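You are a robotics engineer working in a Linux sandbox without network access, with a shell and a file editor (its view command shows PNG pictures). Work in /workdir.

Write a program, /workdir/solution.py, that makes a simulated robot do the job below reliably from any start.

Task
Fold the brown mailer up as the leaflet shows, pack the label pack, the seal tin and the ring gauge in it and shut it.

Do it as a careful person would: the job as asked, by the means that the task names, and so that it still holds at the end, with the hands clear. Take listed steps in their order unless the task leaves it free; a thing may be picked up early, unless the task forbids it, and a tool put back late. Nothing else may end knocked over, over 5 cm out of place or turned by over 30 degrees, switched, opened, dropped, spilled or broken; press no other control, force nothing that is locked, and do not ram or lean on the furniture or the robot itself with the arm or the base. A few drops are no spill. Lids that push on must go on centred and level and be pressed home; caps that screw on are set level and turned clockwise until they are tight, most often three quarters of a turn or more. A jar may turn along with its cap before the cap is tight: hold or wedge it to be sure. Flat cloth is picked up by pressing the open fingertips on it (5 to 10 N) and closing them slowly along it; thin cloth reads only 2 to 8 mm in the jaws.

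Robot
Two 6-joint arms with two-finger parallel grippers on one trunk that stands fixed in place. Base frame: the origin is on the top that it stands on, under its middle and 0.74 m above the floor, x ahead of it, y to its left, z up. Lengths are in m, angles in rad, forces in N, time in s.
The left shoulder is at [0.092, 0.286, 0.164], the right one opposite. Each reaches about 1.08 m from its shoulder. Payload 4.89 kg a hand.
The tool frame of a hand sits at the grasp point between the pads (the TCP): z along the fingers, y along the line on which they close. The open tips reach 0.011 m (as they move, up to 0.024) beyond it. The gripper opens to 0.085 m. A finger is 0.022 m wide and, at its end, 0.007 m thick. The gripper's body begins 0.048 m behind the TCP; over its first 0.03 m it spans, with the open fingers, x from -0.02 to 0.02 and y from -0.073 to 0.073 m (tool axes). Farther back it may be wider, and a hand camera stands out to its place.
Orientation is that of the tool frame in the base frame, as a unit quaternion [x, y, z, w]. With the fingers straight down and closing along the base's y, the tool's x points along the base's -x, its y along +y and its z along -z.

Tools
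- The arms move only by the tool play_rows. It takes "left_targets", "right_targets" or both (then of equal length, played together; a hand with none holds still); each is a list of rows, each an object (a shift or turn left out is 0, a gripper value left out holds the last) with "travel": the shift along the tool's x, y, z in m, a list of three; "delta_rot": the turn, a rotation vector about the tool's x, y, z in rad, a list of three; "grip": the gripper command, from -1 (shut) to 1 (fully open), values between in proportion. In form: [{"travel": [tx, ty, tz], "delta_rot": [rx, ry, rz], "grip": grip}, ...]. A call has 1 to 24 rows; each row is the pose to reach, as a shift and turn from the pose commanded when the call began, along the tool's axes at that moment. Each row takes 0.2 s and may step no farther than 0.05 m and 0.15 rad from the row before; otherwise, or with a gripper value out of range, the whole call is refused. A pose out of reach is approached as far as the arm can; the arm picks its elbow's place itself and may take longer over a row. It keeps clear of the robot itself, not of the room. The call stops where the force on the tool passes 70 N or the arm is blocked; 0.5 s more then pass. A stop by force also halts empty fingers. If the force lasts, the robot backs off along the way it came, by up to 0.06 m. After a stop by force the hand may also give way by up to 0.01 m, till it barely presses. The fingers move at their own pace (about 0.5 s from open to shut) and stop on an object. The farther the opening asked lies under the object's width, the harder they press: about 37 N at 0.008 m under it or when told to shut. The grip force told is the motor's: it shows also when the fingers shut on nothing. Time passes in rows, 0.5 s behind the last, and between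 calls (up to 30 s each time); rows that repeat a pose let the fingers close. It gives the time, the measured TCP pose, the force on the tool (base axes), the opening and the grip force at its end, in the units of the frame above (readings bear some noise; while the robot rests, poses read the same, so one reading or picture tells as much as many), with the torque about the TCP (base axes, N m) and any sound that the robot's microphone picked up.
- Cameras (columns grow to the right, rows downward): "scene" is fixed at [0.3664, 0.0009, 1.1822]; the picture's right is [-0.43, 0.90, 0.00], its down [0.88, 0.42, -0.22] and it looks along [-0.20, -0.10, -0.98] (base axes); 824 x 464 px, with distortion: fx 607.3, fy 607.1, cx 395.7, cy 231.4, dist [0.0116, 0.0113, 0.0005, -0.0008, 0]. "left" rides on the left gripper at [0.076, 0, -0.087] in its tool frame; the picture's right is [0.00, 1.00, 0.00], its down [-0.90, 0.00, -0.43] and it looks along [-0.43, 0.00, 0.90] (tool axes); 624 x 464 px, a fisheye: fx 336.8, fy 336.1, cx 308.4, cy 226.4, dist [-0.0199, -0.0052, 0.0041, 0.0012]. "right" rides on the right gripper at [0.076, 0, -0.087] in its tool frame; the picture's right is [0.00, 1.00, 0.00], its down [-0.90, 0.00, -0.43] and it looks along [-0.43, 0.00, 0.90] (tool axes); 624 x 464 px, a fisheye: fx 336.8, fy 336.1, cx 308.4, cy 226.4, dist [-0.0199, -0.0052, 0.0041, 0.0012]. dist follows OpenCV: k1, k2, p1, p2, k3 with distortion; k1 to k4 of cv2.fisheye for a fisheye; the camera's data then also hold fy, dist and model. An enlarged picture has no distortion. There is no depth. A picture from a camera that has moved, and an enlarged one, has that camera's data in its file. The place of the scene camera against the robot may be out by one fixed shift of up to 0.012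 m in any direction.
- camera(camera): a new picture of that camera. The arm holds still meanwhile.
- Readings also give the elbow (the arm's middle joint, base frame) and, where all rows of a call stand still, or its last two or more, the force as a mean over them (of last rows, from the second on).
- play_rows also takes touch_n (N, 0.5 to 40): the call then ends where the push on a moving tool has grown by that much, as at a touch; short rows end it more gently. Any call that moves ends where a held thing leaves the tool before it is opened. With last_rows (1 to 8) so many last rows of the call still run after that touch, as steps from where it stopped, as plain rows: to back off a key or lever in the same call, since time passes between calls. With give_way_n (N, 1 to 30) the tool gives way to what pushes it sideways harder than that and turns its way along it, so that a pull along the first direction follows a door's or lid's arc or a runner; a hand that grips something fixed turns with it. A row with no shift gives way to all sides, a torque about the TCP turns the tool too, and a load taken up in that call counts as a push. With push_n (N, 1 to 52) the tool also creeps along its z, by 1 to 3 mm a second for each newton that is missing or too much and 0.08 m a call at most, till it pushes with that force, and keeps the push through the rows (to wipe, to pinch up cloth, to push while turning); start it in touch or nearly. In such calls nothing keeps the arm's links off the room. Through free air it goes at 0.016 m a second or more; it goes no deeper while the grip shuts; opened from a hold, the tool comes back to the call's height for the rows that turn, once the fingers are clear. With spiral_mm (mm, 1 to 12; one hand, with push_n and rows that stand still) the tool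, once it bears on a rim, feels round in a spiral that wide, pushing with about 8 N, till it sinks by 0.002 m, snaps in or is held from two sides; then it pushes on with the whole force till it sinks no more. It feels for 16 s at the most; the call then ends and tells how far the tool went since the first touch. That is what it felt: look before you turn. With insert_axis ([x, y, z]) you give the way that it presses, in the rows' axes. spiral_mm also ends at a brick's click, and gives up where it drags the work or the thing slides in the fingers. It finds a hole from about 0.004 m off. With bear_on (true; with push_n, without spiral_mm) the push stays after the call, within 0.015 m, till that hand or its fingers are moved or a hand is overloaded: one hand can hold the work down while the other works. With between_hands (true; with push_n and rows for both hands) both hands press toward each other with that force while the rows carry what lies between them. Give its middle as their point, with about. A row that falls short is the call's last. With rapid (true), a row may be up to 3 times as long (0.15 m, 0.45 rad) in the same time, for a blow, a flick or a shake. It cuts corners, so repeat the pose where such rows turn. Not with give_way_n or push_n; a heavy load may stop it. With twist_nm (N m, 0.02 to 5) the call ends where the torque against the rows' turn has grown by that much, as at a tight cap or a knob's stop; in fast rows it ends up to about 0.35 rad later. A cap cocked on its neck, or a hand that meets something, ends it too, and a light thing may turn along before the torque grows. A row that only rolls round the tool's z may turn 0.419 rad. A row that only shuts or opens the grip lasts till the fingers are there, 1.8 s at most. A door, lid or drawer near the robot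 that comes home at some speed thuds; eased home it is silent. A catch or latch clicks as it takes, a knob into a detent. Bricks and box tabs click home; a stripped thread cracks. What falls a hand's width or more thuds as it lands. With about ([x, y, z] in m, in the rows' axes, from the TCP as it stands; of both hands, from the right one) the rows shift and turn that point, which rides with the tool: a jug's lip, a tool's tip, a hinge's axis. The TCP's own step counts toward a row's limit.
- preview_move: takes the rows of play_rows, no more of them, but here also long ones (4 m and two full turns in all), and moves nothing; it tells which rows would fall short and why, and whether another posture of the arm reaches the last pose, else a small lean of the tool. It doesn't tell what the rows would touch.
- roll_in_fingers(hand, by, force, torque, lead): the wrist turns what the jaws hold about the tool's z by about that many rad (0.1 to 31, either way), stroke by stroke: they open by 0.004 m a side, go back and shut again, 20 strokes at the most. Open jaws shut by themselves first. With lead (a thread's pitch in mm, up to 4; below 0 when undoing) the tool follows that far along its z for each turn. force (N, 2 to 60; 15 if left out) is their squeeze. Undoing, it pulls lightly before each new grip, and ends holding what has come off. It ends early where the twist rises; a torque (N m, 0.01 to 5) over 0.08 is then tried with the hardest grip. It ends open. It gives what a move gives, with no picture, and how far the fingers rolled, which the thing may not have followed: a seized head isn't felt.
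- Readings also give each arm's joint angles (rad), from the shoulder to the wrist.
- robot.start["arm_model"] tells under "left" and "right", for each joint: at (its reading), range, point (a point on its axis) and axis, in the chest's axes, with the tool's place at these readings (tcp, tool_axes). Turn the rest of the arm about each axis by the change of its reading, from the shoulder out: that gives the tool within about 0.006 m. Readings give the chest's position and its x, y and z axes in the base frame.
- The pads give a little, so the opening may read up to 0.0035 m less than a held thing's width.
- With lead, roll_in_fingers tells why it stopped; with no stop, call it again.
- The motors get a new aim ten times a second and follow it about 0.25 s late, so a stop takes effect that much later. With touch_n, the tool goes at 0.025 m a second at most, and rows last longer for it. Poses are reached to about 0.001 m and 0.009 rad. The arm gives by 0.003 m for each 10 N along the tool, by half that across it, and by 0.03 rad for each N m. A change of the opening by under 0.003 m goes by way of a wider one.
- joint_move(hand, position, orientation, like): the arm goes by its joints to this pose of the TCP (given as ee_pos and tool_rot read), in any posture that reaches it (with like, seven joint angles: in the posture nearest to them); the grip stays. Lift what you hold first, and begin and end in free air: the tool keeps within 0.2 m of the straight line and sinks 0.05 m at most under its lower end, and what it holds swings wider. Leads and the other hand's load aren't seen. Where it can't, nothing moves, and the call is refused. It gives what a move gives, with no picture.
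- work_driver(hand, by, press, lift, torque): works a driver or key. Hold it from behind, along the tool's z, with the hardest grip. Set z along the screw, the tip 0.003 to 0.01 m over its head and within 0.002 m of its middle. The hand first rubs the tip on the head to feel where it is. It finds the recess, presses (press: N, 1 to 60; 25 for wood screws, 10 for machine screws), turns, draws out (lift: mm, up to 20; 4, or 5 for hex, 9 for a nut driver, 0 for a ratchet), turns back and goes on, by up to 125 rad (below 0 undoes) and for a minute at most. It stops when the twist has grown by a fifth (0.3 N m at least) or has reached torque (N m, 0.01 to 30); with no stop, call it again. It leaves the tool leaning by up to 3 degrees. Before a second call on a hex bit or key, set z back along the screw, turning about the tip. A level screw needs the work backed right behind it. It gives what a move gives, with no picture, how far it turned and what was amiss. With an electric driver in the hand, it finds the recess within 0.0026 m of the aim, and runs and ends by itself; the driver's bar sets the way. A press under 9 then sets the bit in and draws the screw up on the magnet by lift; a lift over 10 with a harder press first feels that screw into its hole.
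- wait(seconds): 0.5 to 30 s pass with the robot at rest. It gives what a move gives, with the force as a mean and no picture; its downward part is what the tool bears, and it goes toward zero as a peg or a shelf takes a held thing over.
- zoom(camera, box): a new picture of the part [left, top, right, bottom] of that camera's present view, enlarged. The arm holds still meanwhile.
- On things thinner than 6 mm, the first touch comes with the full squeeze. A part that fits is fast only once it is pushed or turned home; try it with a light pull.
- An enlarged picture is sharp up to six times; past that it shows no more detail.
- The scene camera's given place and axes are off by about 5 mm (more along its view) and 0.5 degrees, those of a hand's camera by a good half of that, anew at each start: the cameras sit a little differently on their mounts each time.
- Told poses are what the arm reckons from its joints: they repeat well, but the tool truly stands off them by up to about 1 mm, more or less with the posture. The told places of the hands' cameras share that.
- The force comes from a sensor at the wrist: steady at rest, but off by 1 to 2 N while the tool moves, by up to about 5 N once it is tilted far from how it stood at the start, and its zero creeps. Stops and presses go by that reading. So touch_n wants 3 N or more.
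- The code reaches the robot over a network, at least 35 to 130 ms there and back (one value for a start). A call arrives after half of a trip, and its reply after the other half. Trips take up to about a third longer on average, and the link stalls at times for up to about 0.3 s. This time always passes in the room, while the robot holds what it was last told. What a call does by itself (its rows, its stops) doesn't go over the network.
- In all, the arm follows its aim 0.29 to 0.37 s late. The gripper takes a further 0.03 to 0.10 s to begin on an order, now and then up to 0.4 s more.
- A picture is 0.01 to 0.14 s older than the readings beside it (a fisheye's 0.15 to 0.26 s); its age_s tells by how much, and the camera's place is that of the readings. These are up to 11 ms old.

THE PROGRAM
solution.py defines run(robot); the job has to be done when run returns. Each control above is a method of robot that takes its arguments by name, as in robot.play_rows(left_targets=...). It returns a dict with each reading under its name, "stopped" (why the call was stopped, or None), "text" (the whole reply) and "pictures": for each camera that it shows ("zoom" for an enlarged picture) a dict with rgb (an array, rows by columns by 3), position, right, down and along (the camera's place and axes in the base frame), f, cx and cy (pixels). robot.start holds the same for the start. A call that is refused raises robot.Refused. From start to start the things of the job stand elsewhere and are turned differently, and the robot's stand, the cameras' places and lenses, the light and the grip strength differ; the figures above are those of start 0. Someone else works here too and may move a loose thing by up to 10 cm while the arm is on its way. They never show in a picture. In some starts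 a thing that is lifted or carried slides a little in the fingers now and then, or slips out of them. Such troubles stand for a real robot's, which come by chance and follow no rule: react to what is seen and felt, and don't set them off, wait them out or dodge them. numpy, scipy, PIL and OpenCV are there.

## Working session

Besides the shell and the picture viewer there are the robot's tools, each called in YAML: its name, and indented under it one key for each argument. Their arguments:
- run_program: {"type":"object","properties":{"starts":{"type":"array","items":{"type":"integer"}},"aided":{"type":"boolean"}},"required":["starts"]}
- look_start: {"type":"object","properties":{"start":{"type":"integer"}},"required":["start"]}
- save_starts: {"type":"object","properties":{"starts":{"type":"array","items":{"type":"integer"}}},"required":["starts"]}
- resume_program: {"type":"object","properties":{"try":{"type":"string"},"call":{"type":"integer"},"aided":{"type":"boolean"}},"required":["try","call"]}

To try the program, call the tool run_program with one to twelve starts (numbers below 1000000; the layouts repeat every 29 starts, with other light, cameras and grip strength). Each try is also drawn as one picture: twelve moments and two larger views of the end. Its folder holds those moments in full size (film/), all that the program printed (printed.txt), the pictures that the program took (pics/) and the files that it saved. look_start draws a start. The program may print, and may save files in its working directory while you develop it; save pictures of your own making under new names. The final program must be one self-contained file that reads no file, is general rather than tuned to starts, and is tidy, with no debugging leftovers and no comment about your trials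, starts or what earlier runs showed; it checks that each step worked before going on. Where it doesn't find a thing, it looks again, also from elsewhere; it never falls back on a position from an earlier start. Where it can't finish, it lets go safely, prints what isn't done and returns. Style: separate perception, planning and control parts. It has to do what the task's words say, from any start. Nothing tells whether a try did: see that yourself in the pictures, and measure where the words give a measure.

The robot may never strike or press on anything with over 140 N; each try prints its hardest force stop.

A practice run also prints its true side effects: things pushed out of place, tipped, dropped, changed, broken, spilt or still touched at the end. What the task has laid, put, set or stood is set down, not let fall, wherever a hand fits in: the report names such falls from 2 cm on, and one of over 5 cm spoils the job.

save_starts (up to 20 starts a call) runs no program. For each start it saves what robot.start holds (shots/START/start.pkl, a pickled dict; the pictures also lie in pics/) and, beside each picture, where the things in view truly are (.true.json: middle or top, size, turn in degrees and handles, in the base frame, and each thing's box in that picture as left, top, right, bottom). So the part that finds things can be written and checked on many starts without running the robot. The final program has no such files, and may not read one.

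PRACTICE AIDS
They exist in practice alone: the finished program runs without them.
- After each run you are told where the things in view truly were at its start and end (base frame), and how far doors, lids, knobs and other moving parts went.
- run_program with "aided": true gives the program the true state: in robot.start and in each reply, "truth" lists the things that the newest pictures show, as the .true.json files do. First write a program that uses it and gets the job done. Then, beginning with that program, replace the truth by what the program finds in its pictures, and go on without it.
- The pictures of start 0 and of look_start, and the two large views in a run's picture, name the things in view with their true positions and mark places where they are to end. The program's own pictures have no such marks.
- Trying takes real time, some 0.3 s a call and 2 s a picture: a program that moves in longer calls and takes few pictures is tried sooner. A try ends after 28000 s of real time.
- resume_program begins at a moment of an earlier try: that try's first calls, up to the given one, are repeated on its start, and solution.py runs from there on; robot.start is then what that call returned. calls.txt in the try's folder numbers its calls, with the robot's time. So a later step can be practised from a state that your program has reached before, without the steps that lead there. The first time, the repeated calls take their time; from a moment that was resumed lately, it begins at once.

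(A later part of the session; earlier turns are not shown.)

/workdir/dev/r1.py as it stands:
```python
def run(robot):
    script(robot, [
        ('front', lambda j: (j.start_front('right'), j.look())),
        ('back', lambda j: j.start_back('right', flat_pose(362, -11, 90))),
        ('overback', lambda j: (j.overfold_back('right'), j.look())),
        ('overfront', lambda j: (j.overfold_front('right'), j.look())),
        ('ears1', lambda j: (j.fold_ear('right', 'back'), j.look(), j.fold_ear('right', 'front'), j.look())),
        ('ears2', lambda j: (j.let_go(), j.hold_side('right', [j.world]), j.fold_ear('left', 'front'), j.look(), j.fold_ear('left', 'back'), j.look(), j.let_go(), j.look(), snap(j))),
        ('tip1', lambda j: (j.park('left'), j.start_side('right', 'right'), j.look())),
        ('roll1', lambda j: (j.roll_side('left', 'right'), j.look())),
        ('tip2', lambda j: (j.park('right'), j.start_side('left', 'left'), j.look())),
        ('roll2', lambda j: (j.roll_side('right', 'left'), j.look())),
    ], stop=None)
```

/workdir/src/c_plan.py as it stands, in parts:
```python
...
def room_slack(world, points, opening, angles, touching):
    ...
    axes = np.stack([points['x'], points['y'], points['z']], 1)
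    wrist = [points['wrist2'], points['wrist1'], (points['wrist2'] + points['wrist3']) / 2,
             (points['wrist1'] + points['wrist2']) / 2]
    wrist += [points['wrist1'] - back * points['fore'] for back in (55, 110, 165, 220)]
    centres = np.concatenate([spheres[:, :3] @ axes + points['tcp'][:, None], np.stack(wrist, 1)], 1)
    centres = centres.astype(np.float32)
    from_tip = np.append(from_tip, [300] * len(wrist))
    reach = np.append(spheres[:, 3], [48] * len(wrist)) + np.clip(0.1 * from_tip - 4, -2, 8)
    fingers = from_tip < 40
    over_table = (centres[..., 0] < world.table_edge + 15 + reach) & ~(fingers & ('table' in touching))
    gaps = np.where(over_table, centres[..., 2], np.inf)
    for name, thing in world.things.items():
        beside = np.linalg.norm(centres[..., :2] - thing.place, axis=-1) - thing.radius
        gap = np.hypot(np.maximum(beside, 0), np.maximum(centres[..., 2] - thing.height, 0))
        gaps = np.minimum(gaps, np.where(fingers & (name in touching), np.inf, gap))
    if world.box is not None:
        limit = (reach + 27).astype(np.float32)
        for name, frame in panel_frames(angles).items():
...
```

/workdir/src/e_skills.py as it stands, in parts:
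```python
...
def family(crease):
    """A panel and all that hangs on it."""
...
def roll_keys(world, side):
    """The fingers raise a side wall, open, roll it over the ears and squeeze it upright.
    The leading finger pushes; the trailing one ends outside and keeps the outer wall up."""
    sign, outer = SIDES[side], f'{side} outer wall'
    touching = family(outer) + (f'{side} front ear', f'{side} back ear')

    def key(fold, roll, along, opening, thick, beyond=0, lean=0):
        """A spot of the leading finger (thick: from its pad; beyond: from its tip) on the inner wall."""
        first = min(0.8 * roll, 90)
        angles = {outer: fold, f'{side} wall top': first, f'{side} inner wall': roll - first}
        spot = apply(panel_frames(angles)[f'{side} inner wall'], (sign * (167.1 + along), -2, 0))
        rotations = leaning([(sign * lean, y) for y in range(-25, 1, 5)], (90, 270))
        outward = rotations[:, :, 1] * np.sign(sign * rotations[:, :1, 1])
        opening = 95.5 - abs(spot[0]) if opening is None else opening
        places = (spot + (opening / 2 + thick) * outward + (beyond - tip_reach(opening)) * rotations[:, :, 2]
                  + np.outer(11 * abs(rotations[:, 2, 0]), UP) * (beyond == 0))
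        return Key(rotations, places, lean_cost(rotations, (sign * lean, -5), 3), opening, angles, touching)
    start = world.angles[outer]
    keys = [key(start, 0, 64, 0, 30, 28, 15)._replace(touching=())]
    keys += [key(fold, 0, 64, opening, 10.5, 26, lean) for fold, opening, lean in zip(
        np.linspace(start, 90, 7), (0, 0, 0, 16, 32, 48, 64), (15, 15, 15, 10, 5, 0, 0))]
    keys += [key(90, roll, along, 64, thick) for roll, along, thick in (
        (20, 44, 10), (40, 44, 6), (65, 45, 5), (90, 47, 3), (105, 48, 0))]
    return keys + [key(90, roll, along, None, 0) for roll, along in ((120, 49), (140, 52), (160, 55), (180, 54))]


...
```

```bash
cd /workdir && python3 - <<'E'
s=open('src/c_plan.py').read()
s=s.replace("    fingers = from_tip < 40\n","    fingers = from_tip < (75 if 'deep' in touching else 40)\n")
open('src/c_plan.py','w').write(s)
s=open('src/e_skills.py').read()
s=s.replace("touching = family(outer) + (f'{side} front ear', f'{side} back ear')","touching = family(outer) + (f'{side} front ear', f'{side} back ear')")
s=s.replace("3), opening, angles, touching)","3), opening, angles,\n                   touching + ('deep',) * (roll > 130))")
open('src/e_skills.py','w').write(s)
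E
dev/R 032 roll1 dev/r1.py; dev/F 6 | cut -c1-150
```

```text
call 107
==  roll1 107
  plan left 16.6 (15,-5|90) (10,-5|90) (5,-5|90) (0,-5|90) (0,-10|90) (0,-15|90) (0,-20|90) (0,-25|90)
  fixed right tuck flap 0.1 (0,-2|180) [-40.  51. 207.]
==  tip2 128
  fixed left front wall 0.9 (10,-1|0) [ 30. -57.  33.]
==  roll2 137
  plan right 16.6 (-15,-5|90) (-10,-5|90) (-5,-5|90) (0,-5|90) (0,-10|90) (0,-15|90) (0,-20|90) (0,-25|90)
  fixed left tuck flap 0.1 (0,-2|0) [ 40.  51. 207.]
cpu 0.7
```

resume_program:
  try: "runs/032_start6"
  call: 107
  aided: true

```text
start 6: the program ran to its end; ended at 397 s after 54 calls; force stops 0; side effects: none; picture: runs/033_start6/film.png
truly, at the start (base frame, m): brown mailer middle [0.318, -0.011, 0.002], turned 90.0 degrees; label pack middle [0.184, -0.286, 0.008], turned 92.0 degrees; brown mailer inside top [0.314, -0.011, 0.003], turned 90.0 degrees; seal tin middle [0.226, 0.336, 0.008], turned 178.0 degrees; ring gauge middle [0.229, 0.253, 0.008], turned -176.0 degrees; brown mailer left front ear middle [0.406, -0.127, 0.002], turned to -0.0 degrees (shut 90.0, open 0.0); brown mailer front wall middle [0.408, -0.012, 0.002], turned to -0.0 degrees (shut 90.0, open 0.0); brown mailer left wall top middle [0.317, -0.175, 0.002], turned to 0.0 degrees (shut 90.0, open 0.0); brown mailer left outer wall middle [0.317, -0.138, 0.002], turned to -0.0 degrees (shut 90.0, open 0.0); brown mailer left inner wall middle [0.317, -0.211, 0.002], turned to 0.0 degrees (shut 90.0, open 0.0); brown mailer right front ear middle [0.408, 0.103, 0.002], turned to -0.0 degrees (shut 90.0, open 0.0); brown mailer right inner wall middle [0.32, 0.189, 0.002], turned to 0.0 degrees (shut 90.0, open 0.0);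 brown mailer left back ear middle [0.229, -0.126, 0.002], turned to 0.0 degrees (shut 90.0, open 0.0); brown mailer right wall top middle [0.319, 0.153, 0.002], turned to 0.0 degrees (shut 90.0, open 0.0); brown mailer right outer wall middle [0.319, 0.116, 0.002], turned to -0.0 degrees (shut 90.0, open 0.0); brown mailer back wall middle [0.228, -0.01, 0.002], turned to -0.0 degrees (shut 90.0, open 0.0)
truly, at the end (base frame, m): brown mailer middle [0.368, -0.01, 0.002], turned 90.0 degrees; label pack middle [0.184, -0.286, 0.008], turned 92.0 degrees; brown mailer inside top [0.364, -0.01, 0.003], turned 90.0 degrees; seal tin middle [0.226, 0.336, 0.008], turned 178.0 degrees; ring gauge middle [0.229, 0.253, 0.008], turned -176.0 degrees; brown mailer left wall top middle [0.368, -0.1, 0.069], turned to 81.1 degrees (shut 90.0, open 0.0); brown mailer left front ear middle [0.4, -0.1, 0.034], turned to 89.5 degrees (shut 90.0, open 0.0); brown mailer left inner wall middle [0.368, -0.097, 0.037], turned to 98.3 degrees (shut 90.0, open 0.0); brown mailer left outer wall middle [0.368, -0.104, 0.035], turned to 89.6 degrees (shut 90.0, open 0.0); brown mailer tuck flap middle [0.316, -0.01, 0.208], turned to 0.1 degrees (shut 90.0, open 0.0); brown mailer left lid wing middle [0.314, -0.117, 0.123], turned to 1.1 degrees (shut 90.0, open 0.0); brown mailer front wall middle [0.425, -0.01, 0.035], turned to 89.3 degrees (shut 90.0, open 0.0); brown mailer lid middle [0.314, -0.01, 0.123], turned to 0.9 degrees (shut 90.0, open 0.0); brown mailer back wall middle [0.312, -0.01, 0.035], turned to 90.5 degrees (shut 90.0, open 0.0); brown mailer right lid wing middle [0.314, 0.097, 0.123], turned to 0.7 degrees (shut 90.0, open 0.0); brown mailer right wall top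 middle [0.368, 0.08, 0.069], turned to 81.3 degrees (shut 90.0, open 0.0)
truly, parts that move: brown mailer left front ear turns from 90 (shut) to 0 (open) degrees: -0 at the start, -0 to 90.3 on the way, 89.5 at the end; brown mailer front wall turns from 90 (shut) to 0 (open) degrees: -0 at the start, -0 to 89.4 on the way, 89.3 at the end; brown mailer left wall top turns from 90 (shut) to 0 (open) degrees: 0 at the start, -0.6 to 99 on the way, 81.1 at the end; brown mailer left outer wall turns from 90 (shut) to 0 (open) degrees: -0 at the start, -0 to 90.4 on the way, 89.6 at the end; brown mailer left inner wall turns from 90 (shut) to 0 (open) degrees: 0 at the start, 0 to 108.6 on the way, 98.3 at the end; brown mailer right front ear turns from 90 (shut) to 0 (open) degrees: -0 at the start, -0 to 93.7 on the way, 89.5 at the end; brown mailer right inner wall turns from 90 (shut) to 0 (open) degrees: 0 at the start, 0 to 105.4 on the way, 98 at the end; brown mailer left back ear turns from 90 (shut) to 0 (open) degrees: 0 at the start, 0 to 90 on the way, 89.5 at the end
==  roll1 107
3 303s pinch 2.9 F [0,0,0] [0,1,1] fw=86 bw=77 lfe=90 lbe=88 rfe=93 rbe=96 row=26
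4 306s upright F [0,0,0] [-1,1,0] bw=91
6 310s step F [1,0,0] [-2,0,1] 
7 311s step F [1,0,0] [-1,0,1] row=36 rwt=2 riw=2
8 312s step F [1,0,0] [-1,0,0] row=45 rwt=4 riw=4
9 314s step F [1,0,0] [-1,0,0] row=54 rwt=6 riw=6
11 320s step F [1,1,3] [-3,1,3] rfe=91 row=88 rwt=98 riw=20
  # 12 play_rows stopped in row 2 (left hand): the held thing left the tool; the commanded pose is now the measured one
13 322s step F [0,0,2] [0,0,1] row=90 riw=38
14 323s step F [0,1,2] [-1,1,1] rbe=94 riw=61
15 324s step F [-2,0,11] [3,0,-1] rbe=90 rwt=73 riw=99 box [ 1 -1  2] 1 0
16 330s pinch 9.1 F [1,1,9] [1,1,0] riw=105
  # 17 play_rows heard: click, click
17 332s down F [0,1,15] [0,1,0] rwt=81 riw=99
20 334s open F [0,0,0] [0,0,0] 
23 337s rest F [0,0,0] [0,0,-1] 
==  tip2 130
27 349s pinch 2.9 F [0,0,0] [0,1,0] fw=89
29 357s tipped F [1,-1,-1] [0,1,1]  box [-42   0  81] 0 56
32 363s rest F [0,0,0] [-1,1,0] low=26
==  roll2 139
35 370s pinch 2.9 F [0,0,0] [0,0,0] 
36 371s upright F [0,0,0] [-1,0,0] 
39 376s step F [0,0,0] [-1,1,0] 
40 377s step F [1,0,0] [-1,1,0] low=36 lwt=2 liw=2
41 378s step F [1,0,0] [-2,1,0] low=45 lwt=4 liw=3
42 380s step F [1,0,0] [-1,1,0] low=52 lwt=7 liw=7
44 386s step F [1,0,0] [-2,-1,3] low=88 lwt=98 liw=19
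45 387s step F [-1,0,0] [0,0,1] low=90 liw=38
46 388s step F [0,0,0] [1,0,1] liw=58
47 389s step F [-2,0,0] [6,1,13] lwt=75 liw=96
48 390s pinch 9.1 F [-1,0,0] [0,1,12] lwt=72 liw=109
  # 49 play_rows heard: click, click
49 392s down F [-1,0,0] [-1,3,16] lwt=81 liw=99
51 394s open F [0,0,0] [-1,0,0] 
54 397s rest F [0,0,-1] [-2,-1,0] 
54 397s end F [0,0,-1] [-2,-1,0]
```

```bash
cd /workdir && wc -l src/*.py dev/* 2>/dev/null; ls runs | tail -5
```

```text
  278 src/a_model.py
  195 src/c_plan.py
  127 src/d_control.py
  329 src/e_skills.py
  132 src/y_dev.py
    2 dev/B
    2 dev/F
    5 dev/R
   20 dev/a1.py
    8 dev/a2.py
   23 dev/an7.py
    2 dev/b
   23 dev/cam.py
    9 dev/e1.py
   34 dev/e2.py
   15 dev/e3.py
   27 dev/e4.py
   17 dev/e5.py
   11 dev/e6.py
   27 dev/e7.py
   47 dev/e8.py
   42 dev/fake.py
   22 dev/geom.py
   14 dev/grect.py
   49 dev/kin.py
   78 dev/lib0.py
   17 dev/m.py
   12 dev/maps.py
   17 dev/overview.py
   13 dev/r1.py
    6 dev/r2.py
    1 dev/t.py
 1604 total
029_start6
030_start6
031_start6
032_start6
033_start6
```

```bash
cd /workdir && cat src/a_model.py
```

```text
"""Fold the mailer, pack the three things in it and shut it.

Lengths are in mm and angles in degrees, except for joint angles and at the robot's interface.
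The box frame lies under the middle of the mailer's floor: X to the box's right, Y towards the lid.
The parts of this file: models, perception, planning, control, the job.
"""
import copy
import itertools
import re
from collections import namedtuple

import cv2
import numpy as np
from scipy.optimize import least_squares
from scipy.sparse.csgraph import dijkstra
from scipy.spatial.transform import Rotation

# ======================================================================================
# Models: frames, the card, the arms
# ======================================================================================

HANDS = ('left', 'right')
OTHER = {'left': 'right', 'right': 'left'}
SIDES = {'left': -1, 'right': 1}
UP = np.array([0.0, 0.0, 1.0])


class Failed(Exception):
    """A step could not be planned or did not work."""


def pose(rotation=np.eye(3), position=(0, 0, 0)):
    """4x4 frame(s) from rotation(s) and position(s)."""
    rotation, position = np.asarray(rotation, float), np.asarray(position, float)
    frame = np.zeros(np.broadcast_shapes(rotation.shape[:-2], position.shape[:-1]) + (4, 4))
    frame[..., :3, :3], frame[..., :3, 3], frame[..., 3, 3] = rotation, position, 1
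    return frame


def turn(axis, angle):
    return Rotation.from_rotvec(np.radians(angle) * np.asarray(axis, float)).as_matrix()


def turn_about(point, axis, angle):
    spin = turn(axis, angle)
    return pose(spin, point - spin @ np.asarray(point, float))


def flat_pose(x, y, yaw):
    return pose(turn(UP, yaw), (x, y, 0))


def yaw_of(frame):
    return np.degrees(np.arctan2(frame[1, 0], frame[0, 0]))


def apply(frame, points):
    return np.asarray(points, float) @ frame[:3, :3].T + frame[:3, 3]


def shifted(frame, by):
    return pose(frame[..., :3, :3], frame[..., :3, 3] + by)


def apart(a, b):
    """Distance and angle (rad) between two frames."""
    return np.linalg.norm(a[:3, 3] - b[:3, 3]), Rotation.from_matrix(a[:3, :3].T @ b[:3, :3]).magnitude()


def between(a, b, share):
    spin = Rotation.from_matrix(a[:3, :3].T @ b[:3, :3]).as_rotvec()
    return pose(a[:3, :3] @ Rotation.from_rotvec(spin * share).as_matrix(),
                a[:3, 3] + (b[:3, 3] - a[:3, 3]) * share)


# ---- the card ----

CARD = 3.0
Panel = namedtuple('Panel', 'parent out hinge outline')  # out: from the hinge to the free edge


def rectangle(x0, x1, y0, y1):
    return [(x0, y0), (x1, y0), (x1, y1), (x0, y1)]


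def cut_panels():
    """The blank as it lies flat, each panel after its parent."""
    panels = {
        'floor': (None, (0, 0), 0, rectangle(-93.3, 93.3, -56.5, 56.5)),
        'front wall': ('floor', (0, -1), 56.5, rectangle(-90, 90, -123, -56.5)),
        'back wall': ('floor', (0, 1), 56.5, rectangle(-90, 90, 56.5, 123.5)),
        'lid': ('back wall', (0, 1), 123.5, rectangle(-82, 82, 123.5, 233)),
        'tuck flap': ('lid', (0, 1), 233, [(-77, 233), (77, 233), (77, 273), (71.1, 287.1), (57, 293),
                                           (-57, 293), (-71.1, 287.1), (-77, 273)]),
    }
    ear = np.array([(90, 59.5), (141.5, 59.5), (141.5, 105), (118, 119), (90, 121)])
    wing = [(82, 126), (104, 131), (122, 143), (134, 158), (139.5, 172), (139.5, 205), (82, 226)]
    for side, sign in SIDES.items():
        for name, parent, hinge, outline in (
                ('front ear', 'front wall', 90, ear * (1, -1)),
                ('back ear', 'back wall', 90, ear),
                ('lid wing', 'lid', 82, wing),
                ('outer wall', 'floor', 93.3, rectangle(93.3, 160.3, -57.5, 57.5)),
                ('wall top', f'{side} outer wall', 160.3, rectangle(160.3, 167.1, -54, 54)),
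                ('inner wall', f'{side} wall top', 167.1, rectangle(167.1, 231, -51, 51))):
            panels[f'{side} {name}'] = (parent, (sign, 0), hinge, np.array(outline) * (sign, 1))
    return {name: Panel(parent, np.array([*out, 0.0]), hinge, np.array(outline, float))
            for name, (parent, out, hinge, outline) in panels.items()}


def edge_lines(outline):
    """Outward normals and offsets of a convex outline's edges."""
    run = np.roll(outline, -1, 0) - outline
    normals = run[:, ::-1] * (1, -1) / np.linalg.norm(run, axis=1)[:, None]
    normals *= np.sign(((outline - outline.mean(0)) * normals).sum(1))[:, None]
    return normals, (normals * outline).sum(1)


PANELS = cut_panels()
EDGES = {name: edge_lines(panel.outline) for name, panel in PANELS.items()}


def folded(name, angle):
    panel = PANELS[name]
    return turn_about(panel.out * panel.hinge + UP * CARD / 2, np.cross(panel.out, UP), angle)


def panel_frames(angles):
    """For each panel, the frame that takes its points on the flat blank to the box frame."""
    frames = {'floor': np.eye(4)}
    for name, panel in PANELS.items():
        if panel.parent:
            frames[name] = frames[panel.parent] @ folded(name, angles.get(name, 0))
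    return frames


def rest_angle(fold, held=True):
    """Where a crease springs back to from this fold, at once or after being held."""
    return max(0.0, (0.63 if held else 0.53) * (fold - 8))


# ---- the arms: the right one is the mirror image of the left ----

SHOULDER = np.array([60.0, 420.0, 164.0])
JOINT_LOW = np.array([-2.967, -1.658, 0.035, -1.152, -2.967, -3.054])
JOINT_HIGH = np.array([2.967, 1.955, 2.862, 4.765, 2.967, 3.054])
UPPER_ARM, FOREARM, WRIST_DROP, WRIST_OFFSET, TOOL_LENGTH = 425.0, 392.0, 100.0, 134.0, 242.0
MIRROR = {'left': np.array([1.0, 1, 1]), 'right': np.array([1.0, -1, 1])}
MAX_OPENING = 85.0


def arm_points(hand, joints):
    """Joint places and link directions for rows of joint angles."""
    q = np.atleast_2d(joints).T[..., None]
    out = np.cos(q[0]) * (1, 0, 0) - np.sin(q[0]) * (0, 1, 0)
    side = np.cross(UP, out)
    upper = np.sin(q[1]) * out + np.cos(q[1]) * UP
    fore = np.sin(q[1] + q[2]) * out + np.cos(q[1] + q[2]) * UP
    drop = np.cos(q[1] + q[2] - q[3]) * out - np.sin(q[1] + q[2] - q[3]) * UP
    z = -np.cos(q[4]) * side - np.sin(q[4]) * np.cross(drop, side)
    x = -np.cos(q[5]) * drop + np.sin(q[5]) * np.cross(z, drop)
    elbow = SHOULDER + UPPER_ARM * upper - 7 * side
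    wrist1 = elbow + FOREARM * fore
    wrist2 = wrist1 - (WRIST_OFFSET - 7) * side
    wrist3 = wrist2 + WRIST_DROP * drop
    points = dict(base=SHOULDER + 0 * side, side=side, upper=upper, fore=fore, drop=drop, z=z, x=x,
                  shoulder=SHOULDER - 138 * side, elbow=elbow, wrist1=wrist1, wrist2=wrist2,
                  wrist3=wrist3, tcp=wrist3 + TOOL_LENGTH * z)
    points = {name: value * MIRROR[hand] for name, value in points.items()}
    points['y'] = np.cross(points['z'], points['x'])
    return points


def tool_poses(hand, joints):
    p = arm_points(hand, joints)
    return pose(np.stack([p['x'], p['y'], p['z']], -1), p['tcp'])


def joints_for(hand, poses):
    """Elbow-up joint angles for tool poses, and their distance from the joint limits (< 0: none)."""
    poses = np.reshape(poses, (-1, 4, 4))
    x, z, tcp = (poses[:, :3, i] * MIRROR[hand] for i in (0, 2, 3))
    wrist = tcp - TOOL_LENGTH * z - SHOULDER
    radius = np.hypot(wrist[:, 0], wrist[:, 1])
    pan = -np.arctan2(wrist[:, 1], wrist[:, 0]) - np.arcsin(np.clip(WRIST_OFFSET / radius, -1, 1))
    pan = (pan + np.pi) % (2 * np.pi) - np.pi
    out = np.stack([np.cos(pan), -np.sin(pan), 0 * pan], 1)
    side = np.cross(UP, out)
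    swing = np.arccos(np.clip(-(z * side).sum(1), -0.9999, 0.9999))
    drop = np.cross(z, side) / np.sin(swing)[:, None]
    reach = wrist - WRIST_DROP * drop
    ahead, above = (reach * out).sum(1), reach[:, 2]
    cosine = (ahead ** 2 + above ** 2 - UPPER_ARM ** 2 - FOREARM ** 2) / (2 * UPPER_ARM * FOREARM)
    elbow = np.arccos(np.clip(cosine, -1, 1))
    lift = np.arctan2(ahead, above) - np.arctan2(FOREARM * np.sin(elbow), UPPER_ARM + FOREARM * np.cos(elbow))
    pitch = (lift + elbow - np.arctan2(-drop[:, 2], (drop * out).sum(1)) + 1.335) % (2 * np.pi) - 1.335
    roll = np.arctan2((x * np.cross(z, drop)).sum(1), -(x * drop).sum(1))
    joints = np.stack([pan, lift, elbow, pitch, swing, roll], 1)
    room = np.minimum(joints - JOINT_LOW, JOINT_HIGH - joints).min(1)
    room = np.minimum(room, np.sin(swing) - 0.25)
    return joints, np.where((radius > WRIST_OFFSET + 5) & (abs(cosine) < 1), room, -1)


def arm_capsules(p):
    """The links as capsules (starts, ends, radii), from the base to the hand."""
    side, x, y, z, tcp = p['side'], p['x'], p['y'], p['z'], p['tcp']
    starts, ends, radii = zip(
        (p['base'] - 100 * UP, p['base'] + 20 * UP, 60),
        (p['shoulder'] - 20 * side, p['shoulder'] + 100 * side, 60),
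        (p['shoulder'], p['shoulder'] + 400 * p['upper'], 50),
        (p['elbow'] - 140 * side, p['elbow'] - 20 * side, 55),
        (p['elbow'] + 10 * p['fore'], p['wrist1'], 38),
        (p['wrist1'] + 20 * side, p['wrist1'] - 120 * side, 40),
        (p['wrist2'] - 10 * p['drop'], p['wrist2'] + 110 * p['drop'], 40),
        (p['wrist3'] - 20 * z, p['wrist3'] + 80 * z, 40),
        (tcp - 150 * z, tcp - 100 * z, 40),
        (tcp - 65 * z - 45 * y, tcp - 65 * z + 45 * y, 20),
        (tcp - 40 * z, tcp + 12 * z, 13),
        (tcp - 100 * z + 76 * x, tcp - 115 * z + 40 * x, 18),
        (tcp - 98 * z - 40 * x, tcp - 110 * z - 40 * x, 20))
    return np.stack(starts, 1), np.stack(ends, 1), np.array(radii, float)


MAST = (np.array([[(0, 0, -20), (-70, 0, 95), (-3, 0, 100), (-68, 0, 400.0)]]),
        np.array([[(0, 0, 30), (45, 0, 95), (-68, 0, 400), (-170, 0, 760.0)]]), np.array([50, 30, 20, 20.0]))
OWN_PAIRS = np.array([(i, j) for i in range(5) for j in range(i + 4, 13)]).T


def tip_reach(opening):
    """How far the fingertips stand beyond the TCP."""
    return np.sqrt(57.15 ** 2 - (opening / 2 - 5) ** 2) - 32.8


def hand_spheres(opening):
    """The hand as spheres in the tool frame: rows of x, y, z, radius."""
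    half, tip = opening / 2, tip_reach(opening)
    inner = np.array([half + 7.7, tip - 44.3])
    outer = inner + (17.9, -6.5)
    swing = np.arccos((half - 5) / 57.15) - 0.855
    knuckle = (30.6, -83.5) + 31.7 * np.array([np.cos(swing - 0.12), np.sin(swing - 0.12)])
    finger = [(x, half + 3.5, tip - depth, 4.5) for x in (-6.5, 0, 6.5) for depth in (4.5, 13, 22, 32)]
    finger += [(0, half + 7, tip - depth, 6.5) for depth in (13, 23, 33)]
    finger += [(x, *point, 7) for x in (-6.5, 6.5) for point in np.linspace(outer, knuckle, 4)]
    finger += [(x, *point, 7) for x in (-12, 12) for point in np.linspace(inner, (12.7, -77), 4)]
    finger += [(0, *(inner + outer) / 2 + (0, 5), 9), (0, *(knuckle + (30.6, -83.5)) / 2, 12)]
    body = [(0, y, -84, 20) for y in (-20, 0, 20)] + [(0, 0, z, 39) for z in (-118, -150, -185, -220, -255)]
    body += [(78, y, -97, 16) for y in (-8, 8)] + [(50, 0, -112, 16), (-39, 0, -98, 19), (-39, 0, -120, 19)]
    return np.vstack([finger, np.array(finger) * (1, -1, 1, 1), body])


SHUT_TIP = np.array([(x * a, y * b, z) for x, y, z in ((11, 5.7, 24), (7, 12.7, 17.7))
                     for a in (-1, 1) for b in (-1, 1)])


class World:
    """What the program believes: the box, the table's edge, loose things and the arms."""

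    def __init__(self):
        self.box = None
        self.angles = dict.fromkeys(PANELS, 0.0)
        self.table_edge = np.inf
        self.things = {}
        self.joints = {}
        self.opening = {}

    def imagine(self, box=None, angles=(), joints=()):
        """A copy with another place of the box, other creases or other (rows of) joint angles."""
        other = copy.copy(self)
        other.box = self.box if box is None else box
        other.angles, other.joints = {**self.angles, **dict(angles)}, {**self.joints, **dict(joints)}
        return other

    def tipped(self, crease, angle, angles=()):
        """A copy in which a panel still lies flat, and the floor is tipped up about the crease to it."""
        return self.imagine(self.box @ folded(crease, -angle), {crease: angle, **dict(angles)})

    def frame(self, panel):
        return self.box @ panel_frames(self.angles)[panel]
```

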